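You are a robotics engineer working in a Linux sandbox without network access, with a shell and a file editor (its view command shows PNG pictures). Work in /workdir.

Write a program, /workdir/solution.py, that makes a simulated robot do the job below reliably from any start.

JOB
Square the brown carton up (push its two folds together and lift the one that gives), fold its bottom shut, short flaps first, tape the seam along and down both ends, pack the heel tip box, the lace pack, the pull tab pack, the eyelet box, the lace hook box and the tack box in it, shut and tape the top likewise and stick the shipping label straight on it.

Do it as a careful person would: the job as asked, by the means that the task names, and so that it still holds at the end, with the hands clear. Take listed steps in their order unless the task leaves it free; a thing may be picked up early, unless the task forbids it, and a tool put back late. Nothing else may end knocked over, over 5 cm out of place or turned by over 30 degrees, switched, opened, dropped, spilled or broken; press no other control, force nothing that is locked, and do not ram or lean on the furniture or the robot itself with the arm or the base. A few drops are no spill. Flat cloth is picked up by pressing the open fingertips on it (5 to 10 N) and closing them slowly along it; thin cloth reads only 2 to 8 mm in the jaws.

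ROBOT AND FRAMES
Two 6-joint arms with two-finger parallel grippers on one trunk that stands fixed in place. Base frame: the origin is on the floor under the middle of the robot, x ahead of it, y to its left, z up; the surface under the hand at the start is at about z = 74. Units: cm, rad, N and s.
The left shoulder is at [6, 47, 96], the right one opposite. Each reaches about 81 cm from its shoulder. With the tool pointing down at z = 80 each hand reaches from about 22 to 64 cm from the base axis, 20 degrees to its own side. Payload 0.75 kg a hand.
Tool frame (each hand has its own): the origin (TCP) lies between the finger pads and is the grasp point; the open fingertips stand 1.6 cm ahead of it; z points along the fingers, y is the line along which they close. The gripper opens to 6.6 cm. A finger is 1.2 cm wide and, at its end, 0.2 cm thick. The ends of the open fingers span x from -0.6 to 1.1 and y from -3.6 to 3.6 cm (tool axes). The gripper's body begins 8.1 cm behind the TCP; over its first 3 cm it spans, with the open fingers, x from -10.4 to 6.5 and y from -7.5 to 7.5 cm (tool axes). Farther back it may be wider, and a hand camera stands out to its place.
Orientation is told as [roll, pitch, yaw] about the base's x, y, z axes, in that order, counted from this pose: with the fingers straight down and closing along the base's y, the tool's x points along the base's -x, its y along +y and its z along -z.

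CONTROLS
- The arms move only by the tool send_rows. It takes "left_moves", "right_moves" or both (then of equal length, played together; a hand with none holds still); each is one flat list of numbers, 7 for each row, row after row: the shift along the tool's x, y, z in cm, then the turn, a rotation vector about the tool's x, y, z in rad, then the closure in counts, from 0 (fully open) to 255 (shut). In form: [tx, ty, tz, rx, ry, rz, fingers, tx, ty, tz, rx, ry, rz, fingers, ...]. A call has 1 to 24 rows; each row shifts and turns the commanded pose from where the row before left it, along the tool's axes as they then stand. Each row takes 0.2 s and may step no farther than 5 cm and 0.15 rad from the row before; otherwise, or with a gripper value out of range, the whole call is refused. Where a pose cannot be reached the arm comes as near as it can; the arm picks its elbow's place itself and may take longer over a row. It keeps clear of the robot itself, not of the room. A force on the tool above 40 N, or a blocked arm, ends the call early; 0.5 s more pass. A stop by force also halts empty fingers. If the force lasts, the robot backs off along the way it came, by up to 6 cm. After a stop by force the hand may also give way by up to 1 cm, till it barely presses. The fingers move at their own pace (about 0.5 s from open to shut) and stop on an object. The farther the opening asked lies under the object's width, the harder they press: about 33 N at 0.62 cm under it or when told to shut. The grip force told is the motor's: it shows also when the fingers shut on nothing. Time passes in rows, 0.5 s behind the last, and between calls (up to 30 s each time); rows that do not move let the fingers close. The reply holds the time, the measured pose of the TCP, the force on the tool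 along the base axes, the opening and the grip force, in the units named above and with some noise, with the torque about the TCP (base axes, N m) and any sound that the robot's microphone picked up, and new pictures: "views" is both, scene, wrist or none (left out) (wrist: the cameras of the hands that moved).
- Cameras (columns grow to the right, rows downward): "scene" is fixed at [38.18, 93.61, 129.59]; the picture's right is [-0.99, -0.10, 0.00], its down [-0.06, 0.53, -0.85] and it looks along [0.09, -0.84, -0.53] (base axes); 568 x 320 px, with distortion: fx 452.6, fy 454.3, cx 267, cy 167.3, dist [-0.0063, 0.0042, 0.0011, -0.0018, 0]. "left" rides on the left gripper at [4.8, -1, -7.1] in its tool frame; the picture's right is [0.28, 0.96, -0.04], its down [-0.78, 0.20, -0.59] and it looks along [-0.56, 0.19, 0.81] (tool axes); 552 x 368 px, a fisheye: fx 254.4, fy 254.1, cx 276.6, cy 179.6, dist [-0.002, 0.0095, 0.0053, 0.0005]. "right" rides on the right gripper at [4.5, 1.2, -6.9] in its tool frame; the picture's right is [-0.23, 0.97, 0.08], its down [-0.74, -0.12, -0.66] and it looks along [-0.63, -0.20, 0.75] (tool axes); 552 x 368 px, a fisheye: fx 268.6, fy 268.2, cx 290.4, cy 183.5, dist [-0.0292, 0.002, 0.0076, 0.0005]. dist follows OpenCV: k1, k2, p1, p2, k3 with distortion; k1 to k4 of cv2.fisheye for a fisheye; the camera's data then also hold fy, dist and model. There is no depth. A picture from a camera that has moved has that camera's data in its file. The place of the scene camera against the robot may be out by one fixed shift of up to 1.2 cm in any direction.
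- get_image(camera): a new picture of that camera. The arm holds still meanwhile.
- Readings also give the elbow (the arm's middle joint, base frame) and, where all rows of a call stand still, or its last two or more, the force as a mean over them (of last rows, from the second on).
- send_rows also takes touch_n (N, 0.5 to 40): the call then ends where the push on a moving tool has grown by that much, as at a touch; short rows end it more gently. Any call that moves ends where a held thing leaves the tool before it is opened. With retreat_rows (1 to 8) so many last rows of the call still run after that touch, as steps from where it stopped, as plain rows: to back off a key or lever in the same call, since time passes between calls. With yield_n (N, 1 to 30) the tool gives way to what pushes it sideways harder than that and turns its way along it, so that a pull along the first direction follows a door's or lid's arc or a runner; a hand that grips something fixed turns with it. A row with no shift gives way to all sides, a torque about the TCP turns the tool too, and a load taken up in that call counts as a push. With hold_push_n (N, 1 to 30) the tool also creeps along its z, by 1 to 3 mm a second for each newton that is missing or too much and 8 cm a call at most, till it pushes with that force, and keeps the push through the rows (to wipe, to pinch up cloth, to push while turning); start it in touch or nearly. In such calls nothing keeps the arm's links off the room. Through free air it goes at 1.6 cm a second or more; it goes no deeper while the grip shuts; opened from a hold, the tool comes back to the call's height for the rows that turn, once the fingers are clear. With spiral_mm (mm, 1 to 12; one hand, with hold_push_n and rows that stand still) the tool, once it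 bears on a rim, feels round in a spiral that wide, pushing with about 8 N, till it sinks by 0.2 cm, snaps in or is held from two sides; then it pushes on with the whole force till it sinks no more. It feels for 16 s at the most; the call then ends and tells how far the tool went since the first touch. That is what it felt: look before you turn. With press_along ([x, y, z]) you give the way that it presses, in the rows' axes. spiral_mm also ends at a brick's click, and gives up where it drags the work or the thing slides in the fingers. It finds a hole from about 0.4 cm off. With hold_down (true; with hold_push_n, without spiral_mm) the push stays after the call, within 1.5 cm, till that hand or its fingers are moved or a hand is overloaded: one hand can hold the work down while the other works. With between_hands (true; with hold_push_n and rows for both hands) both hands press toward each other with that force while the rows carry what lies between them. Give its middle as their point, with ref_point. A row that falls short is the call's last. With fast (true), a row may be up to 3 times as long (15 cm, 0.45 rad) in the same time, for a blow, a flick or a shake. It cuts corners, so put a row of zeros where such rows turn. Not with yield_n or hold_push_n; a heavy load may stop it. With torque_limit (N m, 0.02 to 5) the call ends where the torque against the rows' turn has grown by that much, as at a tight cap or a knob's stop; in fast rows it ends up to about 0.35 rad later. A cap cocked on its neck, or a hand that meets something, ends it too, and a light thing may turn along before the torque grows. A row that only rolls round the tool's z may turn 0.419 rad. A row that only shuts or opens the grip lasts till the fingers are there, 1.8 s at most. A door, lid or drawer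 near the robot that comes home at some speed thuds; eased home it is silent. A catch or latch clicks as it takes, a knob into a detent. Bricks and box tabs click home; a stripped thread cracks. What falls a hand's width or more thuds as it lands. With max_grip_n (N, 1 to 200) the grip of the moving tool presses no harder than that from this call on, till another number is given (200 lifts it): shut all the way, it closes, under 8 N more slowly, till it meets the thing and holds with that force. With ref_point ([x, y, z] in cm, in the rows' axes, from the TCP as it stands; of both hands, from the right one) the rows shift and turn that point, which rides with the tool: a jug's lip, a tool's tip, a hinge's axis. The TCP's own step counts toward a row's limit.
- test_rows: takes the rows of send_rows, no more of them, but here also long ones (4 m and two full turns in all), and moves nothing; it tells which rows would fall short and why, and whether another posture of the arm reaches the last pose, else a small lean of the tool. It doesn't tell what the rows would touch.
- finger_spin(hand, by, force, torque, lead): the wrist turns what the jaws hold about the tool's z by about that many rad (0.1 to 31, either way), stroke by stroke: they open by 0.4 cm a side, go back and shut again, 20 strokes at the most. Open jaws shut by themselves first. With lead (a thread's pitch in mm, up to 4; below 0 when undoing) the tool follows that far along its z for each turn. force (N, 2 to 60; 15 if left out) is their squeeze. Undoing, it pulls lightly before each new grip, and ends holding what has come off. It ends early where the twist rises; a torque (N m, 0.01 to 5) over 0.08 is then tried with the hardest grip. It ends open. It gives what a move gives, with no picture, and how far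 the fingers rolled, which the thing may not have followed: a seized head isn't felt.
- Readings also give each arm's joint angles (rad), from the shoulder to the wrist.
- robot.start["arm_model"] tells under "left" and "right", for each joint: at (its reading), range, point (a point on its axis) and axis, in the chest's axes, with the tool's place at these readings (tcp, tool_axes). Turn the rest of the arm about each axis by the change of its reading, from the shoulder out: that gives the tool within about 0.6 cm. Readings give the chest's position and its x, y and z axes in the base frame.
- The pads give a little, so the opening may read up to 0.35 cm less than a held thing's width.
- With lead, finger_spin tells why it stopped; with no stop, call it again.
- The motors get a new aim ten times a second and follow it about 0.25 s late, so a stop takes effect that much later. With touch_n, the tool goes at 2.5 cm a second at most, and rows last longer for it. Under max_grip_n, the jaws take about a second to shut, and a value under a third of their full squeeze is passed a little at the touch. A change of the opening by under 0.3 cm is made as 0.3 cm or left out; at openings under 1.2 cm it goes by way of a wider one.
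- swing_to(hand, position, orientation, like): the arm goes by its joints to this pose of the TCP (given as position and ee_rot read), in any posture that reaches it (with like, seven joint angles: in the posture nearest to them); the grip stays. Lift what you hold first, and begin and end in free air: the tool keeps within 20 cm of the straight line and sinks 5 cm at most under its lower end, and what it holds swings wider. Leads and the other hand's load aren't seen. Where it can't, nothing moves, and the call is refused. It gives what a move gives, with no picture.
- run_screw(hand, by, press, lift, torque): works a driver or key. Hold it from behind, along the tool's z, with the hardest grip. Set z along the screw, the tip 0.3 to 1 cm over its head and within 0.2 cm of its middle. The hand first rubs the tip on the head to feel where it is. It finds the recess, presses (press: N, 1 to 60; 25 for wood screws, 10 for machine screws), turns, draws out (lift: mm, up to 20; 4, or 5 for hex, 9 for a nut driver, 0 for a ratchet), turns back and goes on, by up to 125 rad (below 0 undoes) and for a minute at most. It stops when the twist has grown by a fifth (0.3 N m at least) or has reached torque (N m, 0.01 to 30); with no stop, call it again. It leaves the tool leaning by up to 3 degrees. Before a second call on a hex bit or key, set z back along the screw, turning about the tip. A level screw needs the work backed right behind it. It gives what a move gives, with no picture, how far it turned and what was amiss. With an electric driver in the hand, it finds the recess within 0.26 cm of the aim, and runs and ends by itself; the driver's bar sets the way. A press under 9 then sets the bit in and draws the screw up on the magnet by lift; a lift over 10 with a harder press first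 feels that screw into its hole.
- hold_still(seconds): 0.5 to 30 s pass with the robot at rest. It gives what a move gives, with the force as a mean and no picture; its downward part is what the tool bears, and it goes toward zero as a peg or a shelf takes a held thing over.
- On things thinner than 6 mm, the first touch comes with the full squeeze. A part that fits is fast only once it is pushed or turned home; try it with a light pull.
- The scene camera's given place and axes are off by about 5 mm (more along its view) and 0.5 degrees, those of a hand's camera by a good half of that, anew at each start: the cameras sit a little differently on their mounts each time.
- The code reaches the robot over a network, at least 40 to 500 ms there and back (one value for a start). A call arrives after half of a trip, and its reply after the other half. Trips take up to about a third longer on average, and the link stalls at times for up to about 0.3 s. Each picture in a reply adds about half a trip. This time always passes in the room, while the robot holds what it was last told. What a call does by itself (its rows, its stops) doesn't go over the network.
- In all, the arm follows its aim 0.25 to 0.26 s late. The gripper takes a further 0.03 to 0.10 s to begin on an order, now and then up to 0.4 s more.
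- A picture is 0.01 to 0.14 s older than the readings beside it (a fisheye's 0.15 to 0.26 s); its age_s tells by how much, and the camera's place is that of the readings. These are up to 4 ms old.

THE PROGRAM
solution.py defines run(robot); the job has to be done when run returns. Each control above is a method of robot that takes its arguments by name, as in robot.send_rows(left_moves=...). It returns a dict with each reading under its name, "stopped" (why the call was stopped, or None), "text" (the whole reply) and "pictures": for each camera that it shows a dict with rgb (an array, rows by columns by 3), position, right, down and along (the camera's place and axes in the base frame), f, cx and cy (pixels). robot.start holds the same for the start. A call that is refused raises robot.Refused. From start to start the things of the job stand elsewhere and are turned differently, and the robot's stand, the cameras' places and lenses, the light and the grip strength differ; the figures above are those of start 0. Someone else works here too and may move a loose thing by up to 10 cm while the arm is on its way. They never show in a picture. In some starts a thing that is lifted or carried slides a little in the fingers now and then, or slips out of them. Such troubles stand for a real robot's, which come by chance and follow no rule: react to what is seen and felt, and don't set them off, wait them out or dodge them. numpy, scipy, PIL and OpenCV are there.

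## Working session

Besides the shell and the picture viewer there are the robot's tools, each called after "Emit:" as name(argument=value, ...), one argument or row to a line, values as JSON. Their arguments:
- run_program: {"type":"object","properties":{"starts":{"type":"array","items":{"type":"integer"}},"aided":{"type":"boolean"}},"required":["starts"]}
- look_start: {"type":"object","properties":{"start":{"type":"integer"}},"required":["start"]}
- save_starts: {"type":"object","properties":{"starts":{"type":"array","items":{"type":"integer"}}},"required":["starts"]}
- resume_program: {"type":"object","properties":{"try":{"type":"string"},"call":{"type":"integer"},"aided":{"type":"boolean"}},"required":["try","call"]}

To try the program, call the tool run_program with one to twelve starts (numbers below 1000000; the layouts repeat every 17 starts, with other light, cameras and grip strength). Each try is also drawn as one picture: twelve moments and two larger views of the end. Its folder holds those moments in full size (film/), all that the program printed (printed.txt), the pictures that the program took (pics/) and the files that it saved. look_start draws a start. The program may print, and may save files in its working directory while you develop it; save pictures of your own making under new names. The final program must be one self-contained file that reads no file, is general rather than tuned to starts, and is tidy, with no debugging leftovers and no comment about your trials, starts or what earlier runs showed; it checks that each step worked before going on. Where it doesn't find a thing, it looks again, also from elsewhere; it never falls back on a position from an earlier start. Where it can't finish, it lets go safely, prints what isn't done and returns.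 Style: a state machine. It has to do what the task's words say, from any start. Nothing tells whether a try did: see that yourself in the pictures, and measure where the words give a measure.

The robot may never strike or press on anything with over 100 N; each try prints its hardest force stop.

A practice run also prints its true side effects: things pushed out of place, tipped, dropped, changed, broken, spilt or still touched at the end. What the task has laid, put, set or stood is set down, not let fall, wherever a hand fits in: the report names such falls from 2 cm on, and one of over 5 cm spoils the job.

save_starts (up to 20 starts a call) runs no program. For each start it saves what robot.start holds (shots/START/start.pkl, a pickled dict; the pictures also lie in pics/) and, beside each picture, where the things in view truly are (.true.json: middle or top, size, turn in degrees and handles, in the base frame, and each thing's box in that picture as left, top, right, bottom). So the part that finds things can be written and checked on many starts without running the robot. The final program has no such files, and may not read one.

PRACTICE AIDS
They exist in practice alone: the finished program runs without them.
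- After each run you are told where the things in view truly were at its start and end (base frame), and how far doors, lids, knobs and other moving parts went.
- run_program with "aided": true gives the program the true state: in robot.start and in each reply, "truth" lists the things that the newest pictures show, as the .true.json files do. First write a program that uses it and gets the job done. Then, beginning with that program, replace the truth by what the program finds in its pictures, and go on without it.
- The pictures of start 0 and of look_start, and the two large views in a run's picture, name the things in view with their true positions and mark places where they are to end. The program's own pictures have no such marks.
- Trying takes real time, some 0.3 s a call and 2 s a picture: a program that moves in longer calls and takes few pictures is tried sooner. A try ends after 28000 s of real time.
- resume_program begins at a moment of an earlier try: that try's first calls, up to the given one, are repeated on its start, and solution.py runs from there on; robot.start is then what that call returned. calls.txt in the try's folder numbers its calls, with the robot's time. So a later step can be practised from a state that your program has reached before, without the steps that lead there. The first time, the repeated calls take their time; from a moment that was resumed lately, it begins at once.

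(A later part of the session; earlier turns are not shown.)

```bash
cd /workdir && cat src/g_fold.py
```

```text
class Mover(Watcher):
    """Bringing the carton to a place where the hands have room for the next step."""
    FLAT_SITE, FOLDING_SITE, PACKING_SITE, TAPING_SITE = (41, -2, -90), (43, 0, -90), (41, 8, -78), (42, -10, -35)

    def cost_at(self, carton, planners):
        was, self.carton, cost = self.carton, carton, 0.0
        for planner in planners:
            cost += planner().cost if cost < self.LIMIT else 0
        self.carton = was
        return cost

    def leeway(self, carton):
        """How far a carton is from the nearest thing, or from hanging too far over the table's edge."""
        boxes = carton.boxes()
        spots = np.array(list(itertools.product(np.linspace(-1, 1, 9), [0], np.linspace(-1, 1, 4))))
        points = boxes.p[:, None] + np.einsum("bij,bcj->bci", boxes.R, spots * boxes.half[:, None])
        inside = min(cv2.pointPolygonTest(self.outline, (x, y), True) for x, y, _ in boxes.corners()[:4, [0, 1]].reshape(-1, 3))
        return min(Boxes(sum(self.things.values(), FRAME)).distance(points).min(), inside + 2.5)

    def plan_shift(self, there):
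        stages = [self.carton.toward(there, s) for s in np.linspace(0, 1, 5)]
        if not there.stands():
            return self.plan_drag(stages)
        upright = [k for k in range(4) if abs(there.upper_folds()[k]) < 0.25]
        if self.carton.corner != there.corner:
            return self.plan_each({arm: self.pinches(stages, [self.carton.short_toward(arm)], [0]) for arm in self.arms.values()},
                                  without=["carton"], width=4)
        if FRONT in upright or BACK in upright:
            ways = self.pinches(stages, [k for k in upright if k in (FRONT, BACK)], (-8, -4, 0, 4, 8))
            bias = [3 * (1 + way[1].R[2, 2]) + 0.05 * norm(way[1].p - self.carton.middle()) - 0.6 for way in ways]
            return min(self.plan(arm, ways, bias, without=["carton"], width=4) for arm in self.arms.values())
        return self.plan_carry(stages)

    def plan_drag(self, stages):
        """Both hands press on the flat carton."""
        frames = [Pose((*carton.middle()[:2], self.table + 2 * CARD + above), rz(wrap(yaw_of(carton.pose) + SQUARE, math.pi)))
                  for carton, above in [(stages[0], 5)] + [(carton, 0.2) for carton in stages] + [(stages[-1], 5)]]
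        ways = {arm: [[frame * tips((x, -arm.link.sign * y, 0), aim(arm.link.sign * heading, 79), 0.25) for frame in frames]
                      for x in (0, -8) for y in (12, 17) for heading in (90, 45)] for arm in self.arms.values()}
        return self.plan_each(ways, bias=np.repeat((0, 1), 4), touch=["table"], without=["carton"], width=6.6)

    @staticmethod
    def pinches(stages, flaps, places):
        """Ways for a hand that comes from above round an upright flap."""
        stages = [(stages[0], 6)] + [(carton, 0) for carton in stages] + [(stages[-1], 6)]
        return [[carton.crease(k, carton.upper_folds()[k]) * tips((along, 0, FLAP - 3.3 + above), ry(rad(180 + tilt)) @ rz(rad(spin)))
                 for carton, above in stages] for k in flaps for along in places for tilt in range(-45, 46, 15) for spin in (0, 180)]

    def plan_carry(self, stages):
        """Both open hands astride two opposite upright edges."""
        def hands(carton, loose, dip, spin, diagonal):
            frame = Pose((*carton.middle()[:2], max(carton.middle()[2] - 1, self.table + 6)), rz(yaw_of(carton.pose) + half_turn))
            headings = [90 + 90 * s - 45 * diagonal for s in (-1, 1)]
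            return tuple(frame * tips((s * (LONG / 2 + CARD), -s * diagonal * (SHORT / 2 + CARD), 0), aim(heading, dip, spin), 0.25)
                         .moved(rz(rad(heading))[:, 0] * (3.3 - loose)) for s, heading in zip((-1, 1), headings))

        half_turn = math.pi * (stages[2].pose.R[1, 0] > 0)
        ways = [[hands(stages[0], 6, *hold)] + [hands(carton, -0.6, *hold) for carton in stages] + [hands(stages[-1], 6, *hold)]
                for hold in itertools.product((15, 30, 45), (0, 180), (1, -1))]
        return self.plan_both(ways, without=["carton"], width=6.6)

    def bring_to_site(self, usual, *planners, corner=None):
        """Move the carton, if that serves the steps to come or it has to be given another corner. Tells whether it was moved."""
        here, shape = self.carton, Carton(self.carton.pose, corner or self.carton.corner, self.carton.folds)
        middle, spread = vec(*usual[:2], yaw_of(here.pose) + wrap(rad(usual[2]) - yaw_of(here.pose), math.pi)), vec(10, 12, 0.5)
        strays = np.random.default_rng(0).uniform(-1.7, 1.7, (5000, 3))
        least, best, tried = math.inf if corner else self.cost_at(here, planners) - 1, None, np.full((1, 3), 9.0)
        needed = min(0.3, self.leeway(here) - 0.5)
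        for spacing, stray in itertools.product((0.6, 0.3, 0.1), [np.zeros(3)] + sorted(strays, key=norm)):
            if stray @ stray + 0.7 + len(tried) / 25 > least or len(tried) > 200 or np.linalg.norm(tried - stray, axis=1).min() < spacing:
                continue
            there = shape.at(*middle + stray * spread)
            if self.leeway(there) > 0.5 and all(self.leeway(here.toward(there, s)) > needed for s in (0.5, 0.25, 0.75)):
                tried = np.vstack([tried, stray])
                cost = stray @ stray + max(2 - self.leeway(there), 0) ** 2 + self.cost_at(there, planners)
                plan = self.plan_shift(there) if cost < least else None
                if plan and plan.cost < self.LIMIT and cost + plan.cost / 2 < least:
                    least, best = cost + plan.cost / 2, (plan, there)
        print("   site", len(tried), least)
        if best:
            self.shift(*best)
        return bool(best)

    def shift(self, plan, there):
        pinched = plan.width < 6
        self.park(*(arm for arm in self.arms.values() if arm not in plan.ways))
        self.begin(plan, gap(plan.width))
        self.confirm_carton()
        self.follow(plan, 1, 2, pace=1.2)
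        if pinched:
            self.set_grip(plan.ways, SHUT)
        self.doubts.append(self.carton.toward(there, 0.5))
        self.carton = there
        for first in (2, 4):
            if not there.stands():
                self.press(dict.fromkeys(plan.ways, -UP), 22, 1.3)
            self.follow_pressing(plan, first, first + 2, pace=0.9)
        if pinched:
            self.set_grip(plan.ways, gap(plan.width))
        self.follow(plan, -1, pace=1.2)
        self.see_carton()


class Folder(Mover):
    """Opening, turning and folding the carton."""
    RISING = ((20, 0, 68, 0, 2.6), (35, 0, 66, 0, 1.9), (50, 0.25, 58, 0, 1.4), (65, 0.7, 50, 0, 1.2), (80, 1, 42, 0.5, 1.0), (94, 1, 37, 1.3, 0.8))
    BENDING = ((104, 1.1, 0.7), (116, 0.6, 0.5), (126, 0.2, 0.3), (134, 0, 0.2), (130, 0, 0.2), (110, 0, 0.2), (100, -0.5, 0), (85, -4, 0))
    CREASING = ((0, 4), (0, 1), (20, 0), (40, 0), (60, 0), (80, 0), (95, 0), (103, 0), (80, 0), (55, 1), (40, 4))

    def along_carton(self):
        """The arm at the carton's left wall and the one at its right wall."""
        return (self.left, self.right)[::1 if self.carton.pose.R[1, 0] < 0 else -1]

    def opened(self, skid):
        return Carton(self.carton.pose * Pose((skid, 0, 0)), rad(80))

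    def at_folds(self, finger, corner, foot=0.0, deep=0.0, push=0.0, lifts=(-0.25, 0.0), dip=68):
        """One hand as a stop at the fold that stays down, and one astride the fold that gives, a finger (1 or -1) so deep under it."""
        site = Pose((*self.carton.pose(-LONG / 2, SHORT / 2, 0)[:2], self.table), rz(yaw_of(self.carton.pose)))
        c, s = math.cos(rad(corner)), math.sin(rad(corner))
        fold = vec(foot + LONG + (SHORT - deep) * c + CARD * s - push, 0, CARD + (SHORT - deep) * s - CARD * c + lifts[1])
        return (site * tips((foot, 0, CARD + lifts[0]), aim(0, dip), -0.25),
                site * tips(fold, aim(180, np.interp(corner, (90, 140), (70, 52)), -90 * finger), 0.25, 3.3 * finger))

    def plan_opening(self):
        """The carton skids toward the lifting hand as it opens; the cost takes in standing it up from there."""
        now, plans, rising = math.degrees(self.carton.corner), [], np.array(self.RISING).T
        rising = np.array([np.interp(np.maximum(rising[0], now), rising[0], column) for column in rising])
        rising[1] -= rising[1, 0]
        for finger, skid in itertools.product((-1, 1), (8, 13)):
            hands = lambda *stage, **more: self.at_folds(finger, *stage, **more)
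            way = [hands(now, -1, 0, -1.6, lifts, rising[2, 0]) for lifts in ((7, 7), (0.4, -0.6))]
            way += [hands(corner, share * skid, deep, push, (0.5 if share else 0, 0), dip) for corner, share, dip, deep, push in rising.T]
            skid *= rising[1, -1]
            way += [(hands(0, skid - back, lifts=(lift, 0), dip=44)[0], way[-1][1]) for back, lift in ((4, 6), (22, 20))]
            way += [(way[-1][0], hands(corner, skid, deep, push)[1]) for corner, deep, push in self.BENDING]
            plan = self.plan_both([way], 0.2 * (finger + 1) + 0.1 * (skid - 8), self.along_carton(),
                                  touch=["board"], without=["carton", "table"], width=6.6, margin=1.5)
            plan.choice = finger, skid
            plan.cost += min(self.cost_at(self.opened(skid), [self.plan_turning] * int(plan.cost < self.LIMIT)) / 2, 10)
            plans.append(plan)
        return min(plans)

    def lift_fold(self, plan):
        """Feel for the table, push the folds of the flat carton together, and lift the one that gives."""
        (stop, lifter), finger = self.along_carton(), plan.choice[0]
        squeeze = lambda: (lifter.pose.p - lifter.goal.p - stop.pose.p + stop.goal.p) @ self.carton.pose.R[:, 0]
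        play = lambda pairs, pace: self.go(dict(zip((stop, lifter), map(list, zip(*pairs)))), pace=pace)
        play([self.at_folds(finger, 0, -1, 0, -1.6, (-0.25, -0.5))], 1.2)
        low = stop.pose(-0.25, 0, TIP)[2] - self.table - CARD
        high = lifter.pose(0.25, 3.3 * finger, TIP)[2] - self.table + (1.0, 1.1, 0.85)[self.setbacks % 3]
        pinch = lambda push, lift=0, foot=0, off=0: self.at_folds(finger, 0, foot, 0, push, (low + off, high + lift))
        play([pinch(-1.6, 0, -1, 0.3), pinch(-0.7, off=0.1), pinch(-0.7)], 1.2)
        self.settle(lifter, within=0.1)
        play([pinch(2.8), pinch(2.9, 2.5)], 0.4)
        print("   pinch", low, high, squeeze())
        self.check(squeeze() > 1.5, "a hand has slipped off its fold")
        rising = list(zip(*plan.ways.values()))[2:4]
        play(rising, 0.5)
        print("   given", squeeze())
        if not 0.7 < squeeze() < 2.8:
            play([rising[0], pinch(1, 2.5)], 1.2)
            raise Setback("the fold does not give")

    def open_up(self):
        """Raise the fold, and bend the creases past square so that they stay."""
        plan = self.plan_opening()
        self.begin(plan, OPEN)
        self.confirm_carton()
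        self.follow(plan, 1, 2, pace=1.2)
        self.doubts += [Carton(self.carton.pose, rad(corner)) for corner in (15, 45)]
        if self.carton.is_flat():
            self.lift_fold(plan)
        else:
            self.follow(plan, 2, 4, pace=0.8)
        self.carton = self.opened(plan.choice[1])
        self.follow(plan, 4, 8, pace=1.2)
        self.follow(plan, 8, 10)
        self.follow(plan, 10, 14, pace=1.2)
        self.wait(5)
        self.follow(plan, 14, pace=1.2)
        self.see_carton()

    def on_flap(self, k, fold, dip, spin, off=0.0, skew=0.0, reach=6.0, along=0.0):
        """The fingertips on the outer face of an upper flap."""
        out = self.carton.crease(k).R[:, 1]
        return tips(self.carton.crease(k, rad(fold))(along, CARD / 2 + off, reach),
                    aim(math.degrees(math.atan2(-out[1], -out[0])) + skew, dip, spin), 0.25)

    def overfold(self):
        """How far the short flaps are bent in so that they stay down; the goods leave less room for it."""
        return 142 if self.carton.upper_end() == BOTTOM else 122

    def plan_short(self):
        stages = [(0, 4), (0, 1)] + [(fold, 0) for fold in np.linspace(15, self.overfold(), 8)]
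        ways = {arm: [[self.on_flap(self.carton.short_toward(arm), fold, np.interp(fold, (0, 130), (40, dip)), spin, off, skew, 5.6) for fold, off in stages]
                      for dip in (65, 75, 85) for spin in (0, 180) for skew in (0, -12, 12)] for arm in self.arms.values()}
        for way in sum(ways.values(), []):
            way.append(way[-1].ahead(-15))
        return self.plan_each(ways, touch=["carton"], without=self.carton.upper_parts()[1::2], width=6.6, margin=1.0)

    def fold_short(self):
        plan = self.plan_short()
        self.begin(plan, OPEN)
        self.confirm_carton()
        self.follow(plan, 1, -1, pace=1.0)
        self.carton.upper_folds()[1::2] = rad(0.6 * self.overfold())
        self.wait(10)
        self.follow(plan, -1)
        self.see_carton()

    def pushes(self, k, stages, places):
        return [[self.on_flap(k, fold, np.interp(fold, (0, 90), dips), spin, off, skew, along=along) for fold, off in stages]
                for dips in ((15, 40), (25, 60)) for spin in (0, 90, 180, 270) for skew in (-50, -25, 0, 25, 50) for along in places]

    def plan_tuck(self):
        """One hand holds both short flaps down while the other folds a long flap over them."""
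        carton, plans = self.carton, []
        for holder, k in itertools.product(self.arms.values(), (FRONT, BACK)):
            lid = Pose(carton.lid().p, axes(UP, y=-carton.crease(k).R[:, 1]))
            sweep = [(carton.crease(k, rad(fold)).ahead(FLAP / 2), (LONG / 2, CARD / 2, FLAP / 2)) for fold in range(0, 91, 15)]
            wedges = [[lid * tips((0, y, z), aim(-90, dip, spin + twist), 0.25) for z in (11, 4, -2)]
                      for y in (2.8, 3.5, 4.2) for dip in (84, 90, 96) for spin in (0, 180) for twist in (0, -10, 10)]
            hold = self.plan(holder, wedges, margin=1.2, without=carton.upper_parts()[1::2], width=6.6, extra=sweep)
            if hold.cost < self.LIMIT:
                push = self.plan(self.other(holder), self.pushes(k, self.CREASING, (-7, 7)), touch=["carton"], without=carton.upper_parts(),
                                 width=0, other=hold.angles[holder][-1])
                hold = Plan(hold.cost + push.cost, {**hold.ways, **push.ways}, {**hold.angles, **push.angles}, k)
            plans.append(hold)
        return min(plans)

    def tuck(self):
        plan = self.plan_tuck()
        self.begin(plan, OPEN, SHUT)
        self.confirm_carton()
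        (holder, wedge), (folder, push) = plan.ways.items()
        self.go({holder: wedge[1:]}, pace=1.2)
        self.go({folder: push[1:-3]}, pace=0.8)
        self.carton.upper_folds()[[LEFT, RIGHT, plan.choice]] = np.radians((87, 87, 52))
        self.wait(8)
        self.go({holder: wedge[1::-1]})
        self.go({folder: push[-3:]})
        self.see_carton()

    def plan_long(self):
        """Both long flaps are pressed down; one that has been folded before goes ahead and steadies the carton."""
        ways = {}
        for arm in self.arms.values():
            k = self.carton.facing(0, arm.link.sign)
            ahead = self.carton.upper_folds()[k] > 0.5
            stages = ((35, 4), (50, 0), (75, 0)) + ((103, 0),) * 8 + self.CREASING[-3:] if ahead else self.CREASING[:1] * 3 + self.CREASING
            ways[arm] = self.pushes(k, stages, [0])
        slant = [abs(skew) / 50 + 0.6 * (spin % 180 > 0) for _ in range(2) for spin in (0, 90, 180, 270) for skew in (-50, -25, 0, 25, 50)]
        return self.plan_each(ways, bias=slant, touch=["carton"], without=self.carton.upper_parts(), width=1.5)

    def fold_long(self):
        plan = self.plan_long()
        self.begin(plan, gap(1.5))
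        self.confirm_carton()
        self.follow(plan, 1, -3, pace=1.0)
        self.carton.upper_folds()[:] = np.radians((53, 88, 53, 88))
        self.wait(8)
        self.follow(plan, -3)
        self.see_carton()

    def plan_turning(self):
        """Both hands press on the short walls and turn the carton about its long axis, till the end that is to be shut next is up.

        The plan's choice is how the carton lies after each quarter turn.
        """
        carton, plans = self.carton, []
        level = rz(wrap(yaw_of(carton.pose) + SQUARE, math.pi) - SQUARE)
        first = Pose(carton.middle() + carton.pose.R[:, 2] * 2 * bool(self.taped), level)
        held = Carton(first.inv() * Pose(carton.middle(), carton.pose.R), SQUARE, carton.folds)
        profile, end = held.boxes().corners().reshape(-1, 3), held.pose.R[:, 2] * (TOP if self.taped else BOTTOM)

        def frame(angle, lift=0.0):
            return Pose((*first.p[:2], self.table + lift - (profile @ rx(angle)[2]).min()), level @ rx(angle))

        def hand(frame, side, spin, loose):
            R = frame.R @ aim(90 + 90 * side, 0, side * spin)
            return tips(frame(side * (LONG / 2 + CARD + loose), 0, 0), R @ ry(np.clip(-R[2, 0] / 4, -0.12, 0.17)))

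        for whole in (angle for angle in SQUARE * vec(1, -1, 2, -2) if rx(angle)[2] @ end > 0.7):
            lifted = [frame(angle, 2.3) for angle in np.linspace(0, whole, 9)]
            stages = [(frame(0), loose) for loose in (4, 1, -0.3)] + [(each, -0.3) for each in lifted]
            stages += [(frame(whole), -0.3), (frame(whole), 1), (frame(whole, 2), 4)]
            spins = [spin for spin in range(0, 360, 15) if abs(aim(0, 0, spin)[:, 1] @ end) < 0.72 and (self.taped or spin % 90 == 45)]
            plan = self.plan_both([[(hand(each, -1, spin, loose), hand(each, 1, spin, loose)) for each, loose in stages] for spin in spins],
                                  without=["carton"], width=6.6, margin=1.5)
            turned = lambda frame: Carton(frame * held.pose, SQUARE, carton.folds)
            plan.cost += 5 * max(1.5 - min(self.leeway(turned(each)) for each in lifted[1:]), 0)
            plan.choice = [turned(frame(angle)) for angle in np.linspace(0, whole, 1 + round(abs(whole) / SQUARE))[1:]]
            plans.append(plan)
        return min(plans)

    def make_room(self):
        """Push the lying carton along, if that gives the hands more room at its ends."""
        carton = self.carton
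        slid = lambda by: Carton(carton.pose * Pose((by, 0, 0)), carton.corner, carton.folds)
        by = min(range(-12, 13, 2), key=lambda by: 2.5 * bool(by) + abs(by) / 10 + self.cost_at(slid(by), [self.plan_turning]))
        if by:
            site = Pose(carton.middle(), axes(UP, x=carton.pose.R[:, 0] * by))
            ways = [[site * tips((x - LONG / 2 - CARD, 0, 0), aim(0, dip, spin), 0.25) for x in (-3, abs(by), abs(by) - 3)]
                    for dip in (15, 30, 45) for spin in (0, 180)]
            plan = self.plan(self.along_carton()[by < 0], ways, without=["carton"], width=6.6)
            self.park(*(arm for arm in self.arms.values() if arm not in plan.ways))
            self.begin(plan, OPEN)
            self.carton = slid(by)
            self.follow(plan, 1, pace=1.0)
            self.see_carton()

    def turn_over(self):
        plan = self.plan_turning()
        self.begin(plan, OPEN)
        self.confirm_carton()
        self.follow(plan, 1, 3, pace=1.0)
        self.press({arm: unit(way[2].p - way[1].p) for arm, way in plan.ways.items()}, 20, 1.1)
        self.doubts += plan.choice
        self.follow_pressing(plan, 3, -2, pace=1.0)
        self.carton = plan.choice[-1]
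        self.follow(plan, -2, pace=1.0)
        self.see_carton()
```

```bash
cd /workdir && head -c 29000 src/h_job.py
```

```text
def on_tape_line(lid, s, lean, press):
    """Pose of the gun with its roller so far along the tape's line from the lid's middle, leaning back and pressed in."""
    beyond = abs(s) - (LONG / 2 + CARD)
    bend, off = np.clip(beyond / 2, 0, 1) * SQUARE, ROLLER - press
    roller = vec(np.sign(s) * (min(abs(s), LONG / 2 + CARD) + off * math.sin(bend)), 0, off * math.cos(bend) - max(beyond - 2, 0))
    return lid * Pose(roller, axes(vec(0, 1, 0), x=vec(-math.sin(rad(lean)), 0, -math.cos(rad(lean)))))


def gun_grasp(dip=41, along=-17.3, deep=-1.9):
    """The hand on the gun's handle; the gun hangs in the fingers till the handle's end bears on the hand."""
    return tips((along, HANDLE[1], deep), aim(0, dip, 180))


class Taper(Folder):
    """Working with the tape gun."""
    FAR_HALF = ((-20, 7, -2), (-20, 0, 2), (-17.5, 2, 2), (-15, 5, 2), (-14.4, 9, 0.8), (-13.2, 13, -0.1), (-11, 13, -0.3),
                (-11, 13, 1.3), (0, 5, 1.3))
    NEAR_HALF = ((0, 5, 1.3), (6, 5, 1.3), (11, 10, 1.3), (11.5, 15, -0.3), (13.4, 35, -0.5), (15.2, 52, -0.5), (15.2, 56, 2),
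                 (17.3, 56, 2), (19.5, 56, 2), (19.5, 30, 1), (19.5, 30, -2.5), (14, 30, -4))

    def __init__(self, robot):
        super().__init__(robot)
        self.gun = self.gun_home = self.grasp = None

    def note_gun(self, pose):
        self.gun, self.things["gun"] = pose, gun_parts(pose)

    def hold_gun(self, grasp):
        self.grasp, gun = grasp, grasp.inv()
        self.right.carry(np.c_[gun(GUN_BALLS[:, :3]), GUN_BALLS[:, 3]], (0.5, gun(-11, 4.5, -0.3)), gun.R[:, 2])

    def plan_at_gun(self, gun, heights):
        """The hand may be a little skew on the handle, where its wrist would be at a stop."""
        holds = list(itertools.product(range(50, 81, 6), (0, -6, 6, -12, 12), (0, -6, 6)))
        grasps = [gun * tips(gun_grasp()(0, 0, TIP), rx(rad(roll)) @ aim(skew, dip, 180)) for dip, skew, roll in holds]
        return self.plan(self.right, [[grasp.moved(UP * above) for above in heights] for grasp in grasps],
                         [dip / 20 - 2.5 + abs(skew) / 8 + abs(roll) / 5 for dip, skew, roll in holds], touch=["gun", "table"], width=5, margin=1.5)

    def take_gun(self):
        """Lift the gun with a light grip, so that it swings down till its handle bears on the hand, then hold it fast."""
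        arm = self.right
        finder = lambda views, span: find_gun(views, vec(*self.gun(ROLL_AXLE)[:2], self.table), span)
        self.note_gun(self.search("tape gun", arm, self.gun(-17, 5, 0), 27, finder)[0])
        plan = self.plan_at_gun(self.gun, (7, 0, 14))
        self.begin(plan, gap(5))
        self.confirm("tape gun", arm, self.gun, GUN_RED, RED)
        self.gun_home = self.gun_home or self.gun
        self.follow(plan, 1, 2, pace=1.2)
        self.settle(arm)
        self.set_grip([arm], SHUT, max_grip_n=16)
        self.check(1.2 < arm.width < 3, "the hand has missed the tape gun")
        del self.things["gun"]
        self.hold_gun(gun_grasp())
        self.follow(plan, 2, pace=0.8)
        self.set_grip([arm], SHUT, max_grip_n=200)

    def see_grasp(self):
        """Show the gun to the left hand's camera, to learn how it hangs in the fingers."""
        arm = self.right
        shown = [[Pose((x, y, self.table + z), rz(rad(yaw))) * Pose(-ROLL_AXLE) * self.grasp]
                 for x in (40, 46) for y in (8, 0) for z in (24, 32) for yaw in (40, 60, 80)]
        self.begin(self.plan(arm, shown, margin=4), pace=2.5)
        hub = (arm.pose * self.grasp.inv())(-15, 5, 0)
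        views = [self.look((self.left, hub, 24, sight))[0] for sight in ((0.6, -0.5, -0.7), (-0.1, -0.6, -0.8))]
        held = lambda x: gun_grasp(*x[:3]) * Pose((0, x[3], 0), rz(x[4]) @ rx(x[5]))
        shape = lambda x: Boxes((arm.pose * held(x).inv() * part, half) for part, half in GUN_RED)
        fit = max((Fit(views, shape, (dip, -17.3, -1.9, 0, 0, 0), (8, 0.3, 0.3, 0.1, 0.02, 0.02), RED, 0.4, 0.8).run(20, 12, 6, 3, 3)
                   for dip in (41, 55)), key=lambda fit: fit.share)
        print("   grasp", fit.x, fit.share)
        if fit.share < 0.4:
            raise Setback("the tape gun is not in the hand as it should be")
        self.hold_gun(held(fit.x))

    def put_gun_back(self):
        arm, grasp = self.right, self.grasp
        arm.carry()
        plan = self.plan_at_gun(self.gun_home, (14, 7, 0, 8))
        self.hold_gun(grasp)
        self.begin(plan, pace=2.5)
        self.follow(plan, 1, 3, pace=0.6)
        self.note_gun(self.gun_home)
        self.gun_home = self.grasp = None
        arm.carry()
        self.set_grip([arm], gap(5))
        self.follow(plan, 3)

    def plan_tape(self):
        """The gun's way, and a hold for the left hand, for the far half of the seam; its choice is the same for the near half."""
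        lid, grasp, halves = self.carton.lid(), self.grasp, []
        room = dict(touch=["carton"], without=self.carton.upper_parts() + ["gun"], margin=1.5)
        self.hold_gun(grasp or gun_grasp())
        way = [on_tape_line(lid, *stage) * self.grasp for stage in self.FAR_HALF + self.NEAR_HALF]
        whole, middle = self.plan(self.right, [way], width=2, **room), len(self.FAR_HALF)
        astride = [tips((7, 0, 0), aim(heading, dip, spin), 0.25) for dip in (60, 50, 40) for spin in (0, 180) for heading in (180, 165)]
        aside = [tips((x, -6.3, 0), aim(heading, dip, spin), 0.25)
                 for x in (5, 1) for heading in (90, 115, 140) for dip in (35, 50) for spin in (0, 90, 180, 270)]
        for first, last, holds, width, high in ((0, middle, astride, 6.6, 9), (middle, len(way), aside, 0, 4)):
            steps = [first, first, *range(first, last)]
            gun = Plan(whole.cost / 2, {self.right: [way[i] for i in steps]}, {self.right: whole.angles[self.right][steps]})
            ways = [[(lid * hold).moved(UP * above) for above in (high, 4) + (-0.4,) * (last - first)] for hold in holds]
            halves.append(self.best_together([(hold, gun) for hold in self.rated(self.left, ways, width=width, **room)], 3))
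        if not grasp:
            self.grasp = None
            self.right.carry()
        far, near = halves
        return Plan(far.cost + near.cost, far.ways, far.angles, near)

    def tape_hangs_on(self):
        """Whether tape has been heard to come off the roll since it was last heard to be cut."""
        return re.findall(r"\b(?:rip|snap)\b", self.heard)[-1:] == ["rip"]

    def roll(self, *stages):
        self.go({self.right: [on_tape_line(self.carton.lid(), *stage) * self.grasp for stage in stages]}, pace=0.5)

    def roll_on_wall(self, stages, give, press=2.0):
        """Roll with a firm press, told by how far the arm gives; the gun is leant against its giving. Gives the last press."""
        arm = self.right
        for s, lean, _ in stages:
            for _ in range(4):
                self.roll((s, lean + np.sign(s) * 2 * (press - 2), press))
                given = self.carton.lid().R[:, 0] @ ((arm.pose * self.grasp.inv()).p - (arm.goal * self.grasp.inv()).p) * np.sign(s)
                if given > give or press > 4.2:
                    break
                press = min(press + 1.2 * (give + 0.3 - given), 4.3)
            print("   wall %.1f press %.1f given %.1f" % (s, press, given))
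        return press

    def start_tape(self):
        """Roll up the far end; once more and firmer, if the tape is not heard to take."""
        for more in range(3):
            stages = [(s, lean - 4 * more, press) for s, lean, press in self.FAR_HALF[1:4]]
            press = self.roll_on_wall(stages[:2], 1.8 + 0.3 * more)
            if self.tape_hangs_on():
                return self.roll_on_wall(stages[2:], 1.6, press)
            self.roll((*stages[1][:2], -2), self.FAR_HALF[0])
        raise Setback("the tape does not take")

    def run_tape(self):
        """Tape up the far end, along the seam and down the near end, while the left hand holds the flaps and the carton."""
        left, far = self.left, self.plan_tape()
        near = far.choice
        self.begin(far, OPEN, SHUT, pace=2.5)
        self.confirm_carton()
        self.follow(far, 1, 3, pace=1.0)
        self.press({left: -UP}, 28, 2.1)
        self.carton.upper_folds()[:] = SQUARE
        self.start_tape()
        self.roll(*self.FAR_HALF[4:])
        self.go({left: far.ways[left][1:2]})
        self.travel({left: near.angles[left][0]}, SHUT)
        self.go({left: near.ways[left][2:3]}, pace=1.0)
        self.press({left: -UP}, 28, 2.1)
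        self.roll(*self.NEAR_HALF[1:6])
        self.cut_tape(self.roll_on_wall(self.NEAR_HALF[6:9], 1.5))
        self.go({left: near.ways[left][1:2]})

    def cut_tape(self, press):
        """Tip the blade into the tape and draw back; again and farther, if no snap is heard."""
        end, lean, _ = self.NEAR_HALF[8]
        for tipped in (30, 25, 20):
            self.roll((end, lean, press), (end, tipped, press - 1))
            if not self.tape_hangs_on():
                break
        self.roll(*self.NEAR_HALF[-2:])

    def tape_seen(self, views):
        """The share of the seam, and of the strip down each end, that the pictures show under tape."""
        lid, shares = self.carton.lid(), []
        views = views + self.look(*((arm, lid(end * LONG / 2, 0, -3), 24, lid.R @ (-end, 0, -1)) for arm, end in ((self.left, 1), (self.right, -1))))
        for view in views:
            view.hide(self.carton.boxes())
        for first, last in ((-11, 11), (-18, -15), (15, 18)):
            strip = np.array([[on_tape_line(lid, s, 0, ROLLER - 0.1)(0, 0, y) for s in np.linspace(first, last, 12)] for y in (-0.8, 0.8)])
            shares.append(float((plan_view(views, strip, TAPE) + 0.1 >= plan_view(views, strip, CARDBOARD)).mean()))
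        return shares


class Packer(Taper):
    """Putting the goods in and the label on."""
    SLOTS = {"heel tip box": (1, 1), "lace pack": (1, -1), "pull tab pack": (-1, 1), "eyelet box": (-1, -1), "lace hook box": (0, 1), "tack box": (0, -1)}

    def __init__(self, robot):
        super().__init__(robot)
        self.halves = {}
        self.waiting, self.lifted, self.packed = list(ITEMS), set(), {}
        self.label, self.label_laid = None, None
        self.carried = None

    def note_item(self, name, foot):
        self.things[name] = [(foot.ahead(self.halves[name][2]), self.halves[name])]

    def floor(self):
        """Frame on the carton's floor, with x along it and away from the left shoulder."""
        along = self.carton.pose.R[:, 0] * np.sign(self.carton.pose.R[:, 0] @ (self.carton.middle() - self.left.link.shoulder))
        return Pose((*self.carton.middle()[:2], self.table + 2 * CARD), axes(UP, x=along))

    def slot(self, name):
        """How far along its row an item goes: to an end wall, or midway between its neighbours."""
        end, row = self.SLOTS[name]
        if end:
            return self.packed.get(name) or end * (LONG / 2 - 0.5 - self.halves[name][0])
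        return sum(self.slot(other) - side * self.halves[other][0] for other, (side, r) in self.SLOTS.items() if side and r == row) / 2

    def plans_in(self, name):
        """Ways to set an item down in its slot, each with the tilt in the fingers that it asks for."""
        floor, half, x, row = self.floor(), self.halves[name], self.slot(name), self.SLOTS[name][1]

        def inside(share, above, lean, spin, roll=20):
            R = rx(rad(roll * row)) @ aim(0, 90 - lean, spin)
            return floor * tips((share * x, 11 * R[1, 2], max(2 * half[2] - 1.9, 0.7) + 0.34 * half[1] + above), R, 0.25)

        puts = list(itertools.product(range(-44, 45, 4), (0, 180)))
        ways = [[inside(0.4, 20, max(lean, 12), spin, 8), inside(0.8, 8, max(lean, 0.7 * lean), spin), inside(0.92, 2.5, lean, spin), inside(1, 0, lean, spin)]
                for lean, spin in puts]
        plans = self.rated(self.left, ways, margin=1.2, touch=["carton", "table"], width=2 * half[1] + 0.9)
        return [(plan, -lean if spin else lean) for plan, (lean, spin) in zip(plans, puts)]

    def plan_packing(self):
        return max(min(self.plans_in(name))[0] for name in self.waiting)

    def plans_on(self, name):
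        """Ways to take an item by its long sides, each with its tilt in the fingers; a far one may have to be taken askew."""
        (item, half), = self.things[name]
        plans = []
        for skew in (0, -12, 12, -24, 24):
            width = 2 * half[1] / math.cos(rad(skew)) + abs(skew) / 35 + 1.4
            height = lambda roll: max(2 * half[2] - 1.9, 0.7, 0.3 + width / 2 * abs(math.sin(rad(roll))))
            rolls = [roll for roll in range(-32, 33, 8) if height(roll) + half[1] * abs(math.tan(rad(roll))) < 2 * half[2] - 0.55]
            picks = list(itertools.product(range(-54, 55, 9), (skew, 180 + skew), rolls))
            grasps = [item * tips((0, 0, height(roll) - half[2]), aim(heading, 90 - tilt) @ rx(rad(roll)), 0.25) for tilt, heading, roll in picks]
            bias = [abs(roll) / 5 / half[2] + (tilt / 60) ** 2 + abs(skew) / 6 + 10 * max(width - 6.6, 0) for tilt, _, roll in picks]
            takes = self.rated(self.left, [[grasp.ahead(-2).moved(UP * 4), grasp] for grasp in grasps], bias, 1.0,
                               touch=["table", "board"], without=[name], width=min(width, 6.6))
            plans += [(take, tilt) for take, (tilt, _, _) in zip(takes, picks)]
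            for take, pick in zip(takes, picks):
                take.choice = pick
        return sorted(plans)[:60]

    def turn_item(self, name):
        """Push one end of an item round, so that it points more toward the shoulder."""
        (item, half), = self.things[name]
        x, y, _ = -np.sign(item.inv()(self.left.link.shoulder))
        pivot, spot = vec(-2 * x, 0, 0), (half + (-0.8, 0.3, -0.8)) * (x, -y, -1)
        arc = [item(pivot + rz(rad(angle) * x * y) @ (spot - pivot)) + UP * above for angle, above in ((-12, 6), (-12, 0), (15, 0), (45, 0), (35, 0), (35, 6))]
        heading = math.degrees(math.atan2(*(item.p - self.left.link.shoulder)[1::-1]))
        ways = [[tips(point, aim(heading + skew, dip, spin), 0.25) for point in arc] for skew in (0, -25, 25) for dip in (35, 45, 55, 70, 85) for spin in (0, 180)]
        plan = self.plan(self.left, ways, touch=["table", "board"], without=[name], width=0, margin=1.0)
        self.begin(plan, SHUT)
        self.follow(plan, 1, pace=0.8)

    def see_item(self, name):
        (item, half), = self.things[name]
        near = item.ahead(-half[2]).p
        foot, self.halves[name] = self.search(name, self.left, near, 22, lambda views, span: find_tumbled(views, name, half, near, span))
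        self.note_item(name, foot)
        return self.things[name][0]

    def pack_item(self, name):
        """Take an item and set it down in its slot."""
        arm, (item, half) = self.left, self.see_item(name)
        if self.plans_on(name)[0][0].cost > 7 - self.setbacks:
            self.turn_item(name)
            item, half = self.see_item(name)
        (take, _), (put, _) = min(itertools.product(self.plans_on(name), self.plans_in(name)),
                                  key=lambda pair: pair[0][0].cost + pair[1][0].cost + ((pair[0][1] - pair[1][1]) / 18) ** 2)
        print("   pack", name, take.choice, _, take.cost, put.cost)
        if put.cost > self.LIMIT:
            raise Setback("the hand does not reach into the carton")
        self.begin(take, gap(take.width))
        off = self.confirm(name, arm, item, [(Pose(), half)], edge_tint(name))
        self.go({arm: [pose.moved(off) for pose in take.ways[arm]]}, pace=1.0)
        self.settle(arm, within=0.25)
        self.go({arm: [(None, SHUT)]}, max_grip_n=15)
        if abs(arm.width - 2 * half[1]) > 1.2:
            raise Setback("the hand has missed the " + name)
        held = take.ways[arm][1].inv() * item
        arm.carry(np.array([(*held(s * (half[0] - half[1]), 0, 0), half[1] * 1.15) for s in (-1, 1)]), (0.1, held.p))
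        self.carried = name, take, self.things.pop(name)
        self.lifted.add(name)
        self.follow(take, 0, 1)
        self.begin(put, pace=3.0)
        self.confirm_carton()
        self.follow(put, 1, 3, pace=1.2)
        self.settle(arm, within=0.25)
        self.follow(put, 3, pace=0.8)
        self.carried = None
        self.things[name] = [(arm.pose * held, half)]
        arm.carry()
        self.set_grip([arm], gap(arm.width + 0.9), max_grip_n=200)
        self.go({arm: [put.ways[arm][3].ahead(-2.5)] + put.ways[arm][1::-1]})

    def see_inside(self, name):
        """Look into the carton for an item, and note where it lies."""
        for lean in (0.12, 0.35, -0.1):
            views = self.look((self.left, self.floor()(self.slot(name) / 2, 0, 0), 33, self.floor().R @ (lean * np.sign(self.slot(name)), 0, -1)))
            self.see_carton(views=views + self.pictures("scene"))
            views[0].hide(self.carton.boxes())
            sure, foot, _ = find_tumbled(views, name, self.halves[name], self.floor().p, 9)
            print("   inside", name, sure, self.floor().inv() * foot, self.slot(name))
            if sure > 0.4 and oblong((LONG / 2, SHORT / 2))(self.floor().inv()(foot.p)[:2]) < 0:
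                self.packed[name] = self.floor().inv()(foot.p)[0]
                self.things.pop(name, None)
                return True
        return False

    def note_label(self, pose):
        self.label, self.things["feeder"] = pose, [(pose * Pose((2.6, 0, -0.05 - FEEDER[2])), FEEDER)]

    def take_label(self):
        """Pinch the label's free end and peel it off the feeder. Gives the skew and spin of the hand on it."""
        arm = self.right
        self.note_label(self.search("shipping label", arm, self.label.p, 24, lambda views, span: find_label(views, self.label.p, span))[0])
        stages = ((-10, 1.2), (-4.4, 0), (-4.4, 1), (-4.6, 3), (-5.5, 6), (-8, 9), (-12, 12))
        holds = list(itertools.product((0, -10, 10), range(15, 46, 5), (90, 270)))
        ways = [[self.label * tips((x, 0, z), aim(*hold), 0.25) for x, z in stages] for hold in holds]
        laying = {spin: min(self.plan_label(0, spin).cost, 2 * self.LIMIT) for spin in (90, 270)}
        plan = self.plan(arm, ways, [abs(skew) / 5 + abs(dip - 20) / 10 + laying[spin] / 2 for skew, dip, spin in holds], touch=["feeder"], width=3, margin=1.2)
        self.begin(plan, gap(3))
        self.confirm("shipping label", arm, self.label, [(Pose(), LABEL)], GREY)
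        self.settle(arm)
        self.follow(plan, 1, 2, pace=1.0)
        self.settle(arm)
        self.set_grip([arm], SHUT)
        self.follow(plan, 2, pace=0.6)
        left_behind = locate(self.pictures(arm.side, "scene"), [(Pose(), LABEL)], PAPER, [(0, self.label)], (1, 1, 0.2, 0.1, 0.001))[0]
        print("   left behind", left_behind)
        self.check(left_behind < 0.55, "the hand has missed the shipping label")
        up = vec(0, np.sign(arm.pose.R[2, 1]), 0)
        arm.carry(np.array([(x, -up[1] * z / 4, z + TIP, 2.2) for x in (-2, 2) for z in (3, 8)]), up=up)
        return holds[plan.choice][::2]

    def label_places(self):
        """Where the leaflet shows the label: along the seam, in the middle of a long flap."""
        return [self.carton.lid() * Pose((0, y, 0), rz(yaw)) for y in (3.9, -3.9) for yaw in (math.pi, 0)]

    def plan_label(self, skew=0, spin=270):
        """The right hand lays the label down from its far end on, while the left one holds the carton."""
        lid, plans = self.carton.lid(), []
        stages = ((-2.5, 10), (-2.2, 6.5), (-3.2, 4.5), (-4, 2.5), (-4.3, 1.3), (-5.4, 1.3), (-6.5, 1.3), (-9, 2), (-10, 8))
        for number, place in enumerate(self.label_places()):
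            lays = [[place * tips((x, 0, z), aim(skew, dip, spin), 0.25) for x, z in stages] for dip in (28, 35)]
            holds = [[tips(2.15 * lid.p - 1.15 * place.p + UP * above, lid.R @ aim(heading, dip, roll), 0.25) for above in (4,) + (0,) * 8]
                     for heading in (90, 115, 140) for dip in (35, 50, 65) for roll in (90, 270)]
            plans.append(self.plan_each({self.left: holds, self.right: lays}, touch=["carton"], width=1.4))
            plans[-1].choice = number
        return min(plans)

    def lay_label(self, hold):
        arm, plan = self.right, self.plan_label(*hold)
        self.begin(plan, SHUT, pace=2.5)
        self.confirm_carton()
        self.follow(plan, 1, 2, pace=1.0)
        self.press({self.left: -UP}, 20, 1.4)
        self.settle(arm)
        self.go({arm: plan.ways[arm][2:5]}, pace=0.5)
        arm.carry()
        self.label_laid = self.label_places()[plan.choice]
        self.set_grip([arm], gap(1.4))
        self.go({arm: plan.ways[arm][5:8]}, pace=0.4)
        self.go({arm: plan.ways[arm][8:], self.left: [None, plan.ways[self.left][0]]})

    def see_label(self):
        """Find the label on the carton."""
        self.see_carton()
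        lid = self.carton.lid().p
        self.label_laid = self.search("label on the carton", self.right, lid, 26, lambda views, _: find_label(views, lid, 8))[0]
        print("   label", self.carton.lid().inv() * self.label_laid)
        return self.label_laid

    def press_label(self):
        ways = [[self.label_laid * tips((x, 0, z), aim(heading, dip, spin), 0.25) for x in (3.8, 0, -3.8) for z in (3, 0, 3)]
                for heading in range(0, 360, 45) for dip in (70, 85) for spin in (0, 180)]
        plan = min(self.plan(arm, ways, touch=["carton"], width=3) for arm in self.arms.values())
        self.begin(plan, gap(3))
        for first, last in ((1, 2), (2, 5), (5, 8)):
            self.follow(plan, first, last, pace=1.0)
            self.press(dict.fromkeys(plan.ways, -UP), 20, 1.3)
        self.follow(plan, 8)


class Job(Packer):
    """The job as a state machine: each state does a step, checks it, and names the state that comes next."""
    TRIES = 5

    def survey(self):
        self.things = {"unknown": [(Pose((60, 0, self.table)), (40, 90, 10)), (Pose((88, 0, self.table + 14)), (30, 50, 20))]}
        self.carton, views = None, []
        for arm in self.arms.values():
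            self.anchor(arm)
        for x, y, dip, spin in ((36, 42, 84, 0), (42, 38, 80, 150), (34, 15, 86, 0)):
            self.travel({arm: arm.link.postures(Pose((x, -arm.link.sign * y, 108), aim(0, dip, -arm.link.sign * spin)))[0] for arm in self.arms.values()}, OPEN)
            views += self.pictures(*SIDES, *["scene"] * (not views))
        score, guess = find_flat_carton(views, self.table)
        if score < 0.3:
            raise Setback("the flat carton is not to be seen")
        for arm in self.arms.values():
            views += self.look_round(arm, Carton(lying(*guess), FLAT).middle())
        fit = calibrate(views, self.eyes.values(), guess)
        print("   calibrated", score, fit.share, fit.x[:4], np.degrees(self.left.offsets), np.degrees(self.right.offsets))
        for arm in self.arms.values():
            self.anchor(arm)
        if fit.share < 0.7:
            raise Setback("the pictures of the flat carton do not agree")
        self.table, self.carton, self.views = fit.x[3], Carton(lying(*fit.x[:4]), FLAT), views
        return self.take_stock

    def take_stock(self):
        tint, self.outline = find_table_top(self.views, self.carton, self.table)
        sure, leaflet, _ = find_leaflet(self.views, self.table, tint)
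        if sure > 0.4:
            self.things["leaflet"] = [(leaflet * part * Pose((3, 0, 0)), np.add(half, (3, 0, 0))) for part, half in LEAFLET]
        board, scale = self.search("spares board", self.left, (50, 36, self.table), 38, lambda views, _: find_board(views, self.table), self.views)
        self.things["board"] = [(board.moved(-BOARD * UP), BOARD * scale)]
        near = vec(52, -28, self.table)
        self.note_gun(self.search("tape gun", self.right, near, 35, lambda views, _: find_gun(views, near, 30), self.views)[0])
        near = vec(66, -28, self.table + 2 * FEEDER[2])
        self.note_label(self.search("shipping label", self.right, near, 30, lambda views, _: find_label(views, near, 30), self.views)[0])
        views = [self.look((self.left, board.p, 32, sight))[0] for sight in ((0, 0, -1), (0.3, 0.6, -1), (0.3, -0.6, -1))]
        for name, (size, _) in ITEMS.items():
            alike = [2 * half.max() / ITEMS[other][0][0] for other, half in self.halves.items() if other.split()[-1] == name.split()[-1]]
            finder = lambda views, span: find_tumbled(views, name, vec(*size) / 2 * np.median(alike or [1]), board.p, span + 4, 0.05)
            foot, self.halves[name] = self.search(name, self.left, board.p, 32, finder, views)
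            self.note_item(name, foot)
        del self.things["unknown"]
        return self.square_up

    def square_up(self):
        if self.carton.is_flat():
            self.bring_to_site(self.FLAT_SITE, self.plan_opening)
        if self.carton.corner < rad(72):
            self.open_up()
        self.check(self.carton.corner > rad(72), "the carton has not stayed open")
        return self.stand

    def stand(self):
        if not self.carton.stands():
            self.make_room()
            self.turn_over()
        self.check(self.carton.stands(), "the carton does not stand")
        return self.shut_short_flaps

    def shut_short_flaps(self):
        if self.carton.upper_folds()[1::2].max() < 0.25:
            self.bring_to_site(self.FOLDING_SITE, self.plan_short, *[self.plan_tuck] * bool(self.taped), corner=None if self.taped else SQUARE)
            self.check(abs(self.carton.corner - SQUARE) < rad(4), "the carton is not square")
        self.fold_short()
        self.check(self.carton.upper_folds()[1::2].min() > rad(55), "a short flap has not stayed down")
        return self.shut_long_flaps

    def shut_long_flaps(self):
        if self.carton.upper_folds()[1::2].min() < rad(79) and self.carton.upper_folds()[::2].max() < 0.5:
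            self.bring_to_site(self.PACKING_SITE, self.plan_tuck)
            self.tuck()
        self.bring_to_site(self.TAPING_SITE, self.plan_tape, self.plan_long)
        self.fold_long()
        self.check(self.carton.upper_folds().min() > rad(35), "a flap has not stayed down")
        return self.tape

    def tape(self):
        if self.plan_tape().cost > self.LIMIT - 4 * self.setbacks:
            self.bring_to_site(self.TAPING_SITE, self.plan_tape)
        self.take_gun()
        self.see_grasp()
        self.run_tape()
        self.put_gun_back()
        views = self.see_carton()
        self.check(self.carton.upper_folds()[::2].min() > rad(68), "the tape does not hold the flaps")
        self.carton.upper_folds()[:] = SQUARE
        shares = self.tape_seen(views)
        print("   tape", shares)
        self.check(min(shares) > 0.7, "the tape does not run along the seam and down both ends")
        self.taped.add(self.carton.upper_end())
        return self.stick_label if TOP in self.taped else self.turn

    def turn(self):
        if self.carton.upper_end() == BOTTOM:
            if self.carton.stands():
                self.bring_to_site(self.PACKING_SITE, self.plan_turning)
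            else:
                self.make_room()
            self.turn_over()
        self.check(self.carton.upper_end() == TOP, "the carton does not stand on its bottom")
        return self.pack

    def pack(self):
        """An item that gives trouble waits till the others are out of its way."""
        if not (self.waiting[0] in self.lifted and self.see_inside(self.waiting[0])):
            if self.setbacks == 3:
                self.waiting.append(self.waiting.pop(0))
            self.bring_to_site(self.PACKING_SITE, self.plan_packing)
            self.pack_item(self.waiting[0])
            self.check(self.see_inside(self.waiting[0]), "the %s is not in the carton" % self.waiting[0])
        del self.waiting[0]
        return self.pack if self.waiting else self.shut_short_flaps

    def stick_label(self):
        if not self.label_laid:
            self.bring_to_site(self.TAPING_SITE, self.plan_label)
            self.lay_label(self.take_label())
        self.see_label()
        self.press_label()
        self.check(abs(wrap(yaw_of(self.see_label()) - yaw_of(self.carton.pose), SQUARE)) < rad(8), "the label is not straight")
        return self.finish

    def finish(self):
        self.park(self.left, self.right)

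    def let_go(self):
        """Put down what the hands hold, and take them off what they touch."""
        if self.carried:
            name, take, self.things[name] = self.carried
            if self.left.width > 2:
                self.travel({self.left: take.angles[self.left][0]}, pace=3.0)
                self.follow(take, 1, pace=1.0)
            else:
                self.note_item(name, Pose((*self.left.pose.p[:2], self.table + BOARD[2])))
            self.carried = None
        if self.grasp and self.right.width > 1.2:
            self.put_gun_back()
        self.grasp = None
        for arm in self.arms.values():
            arm.carry()
```

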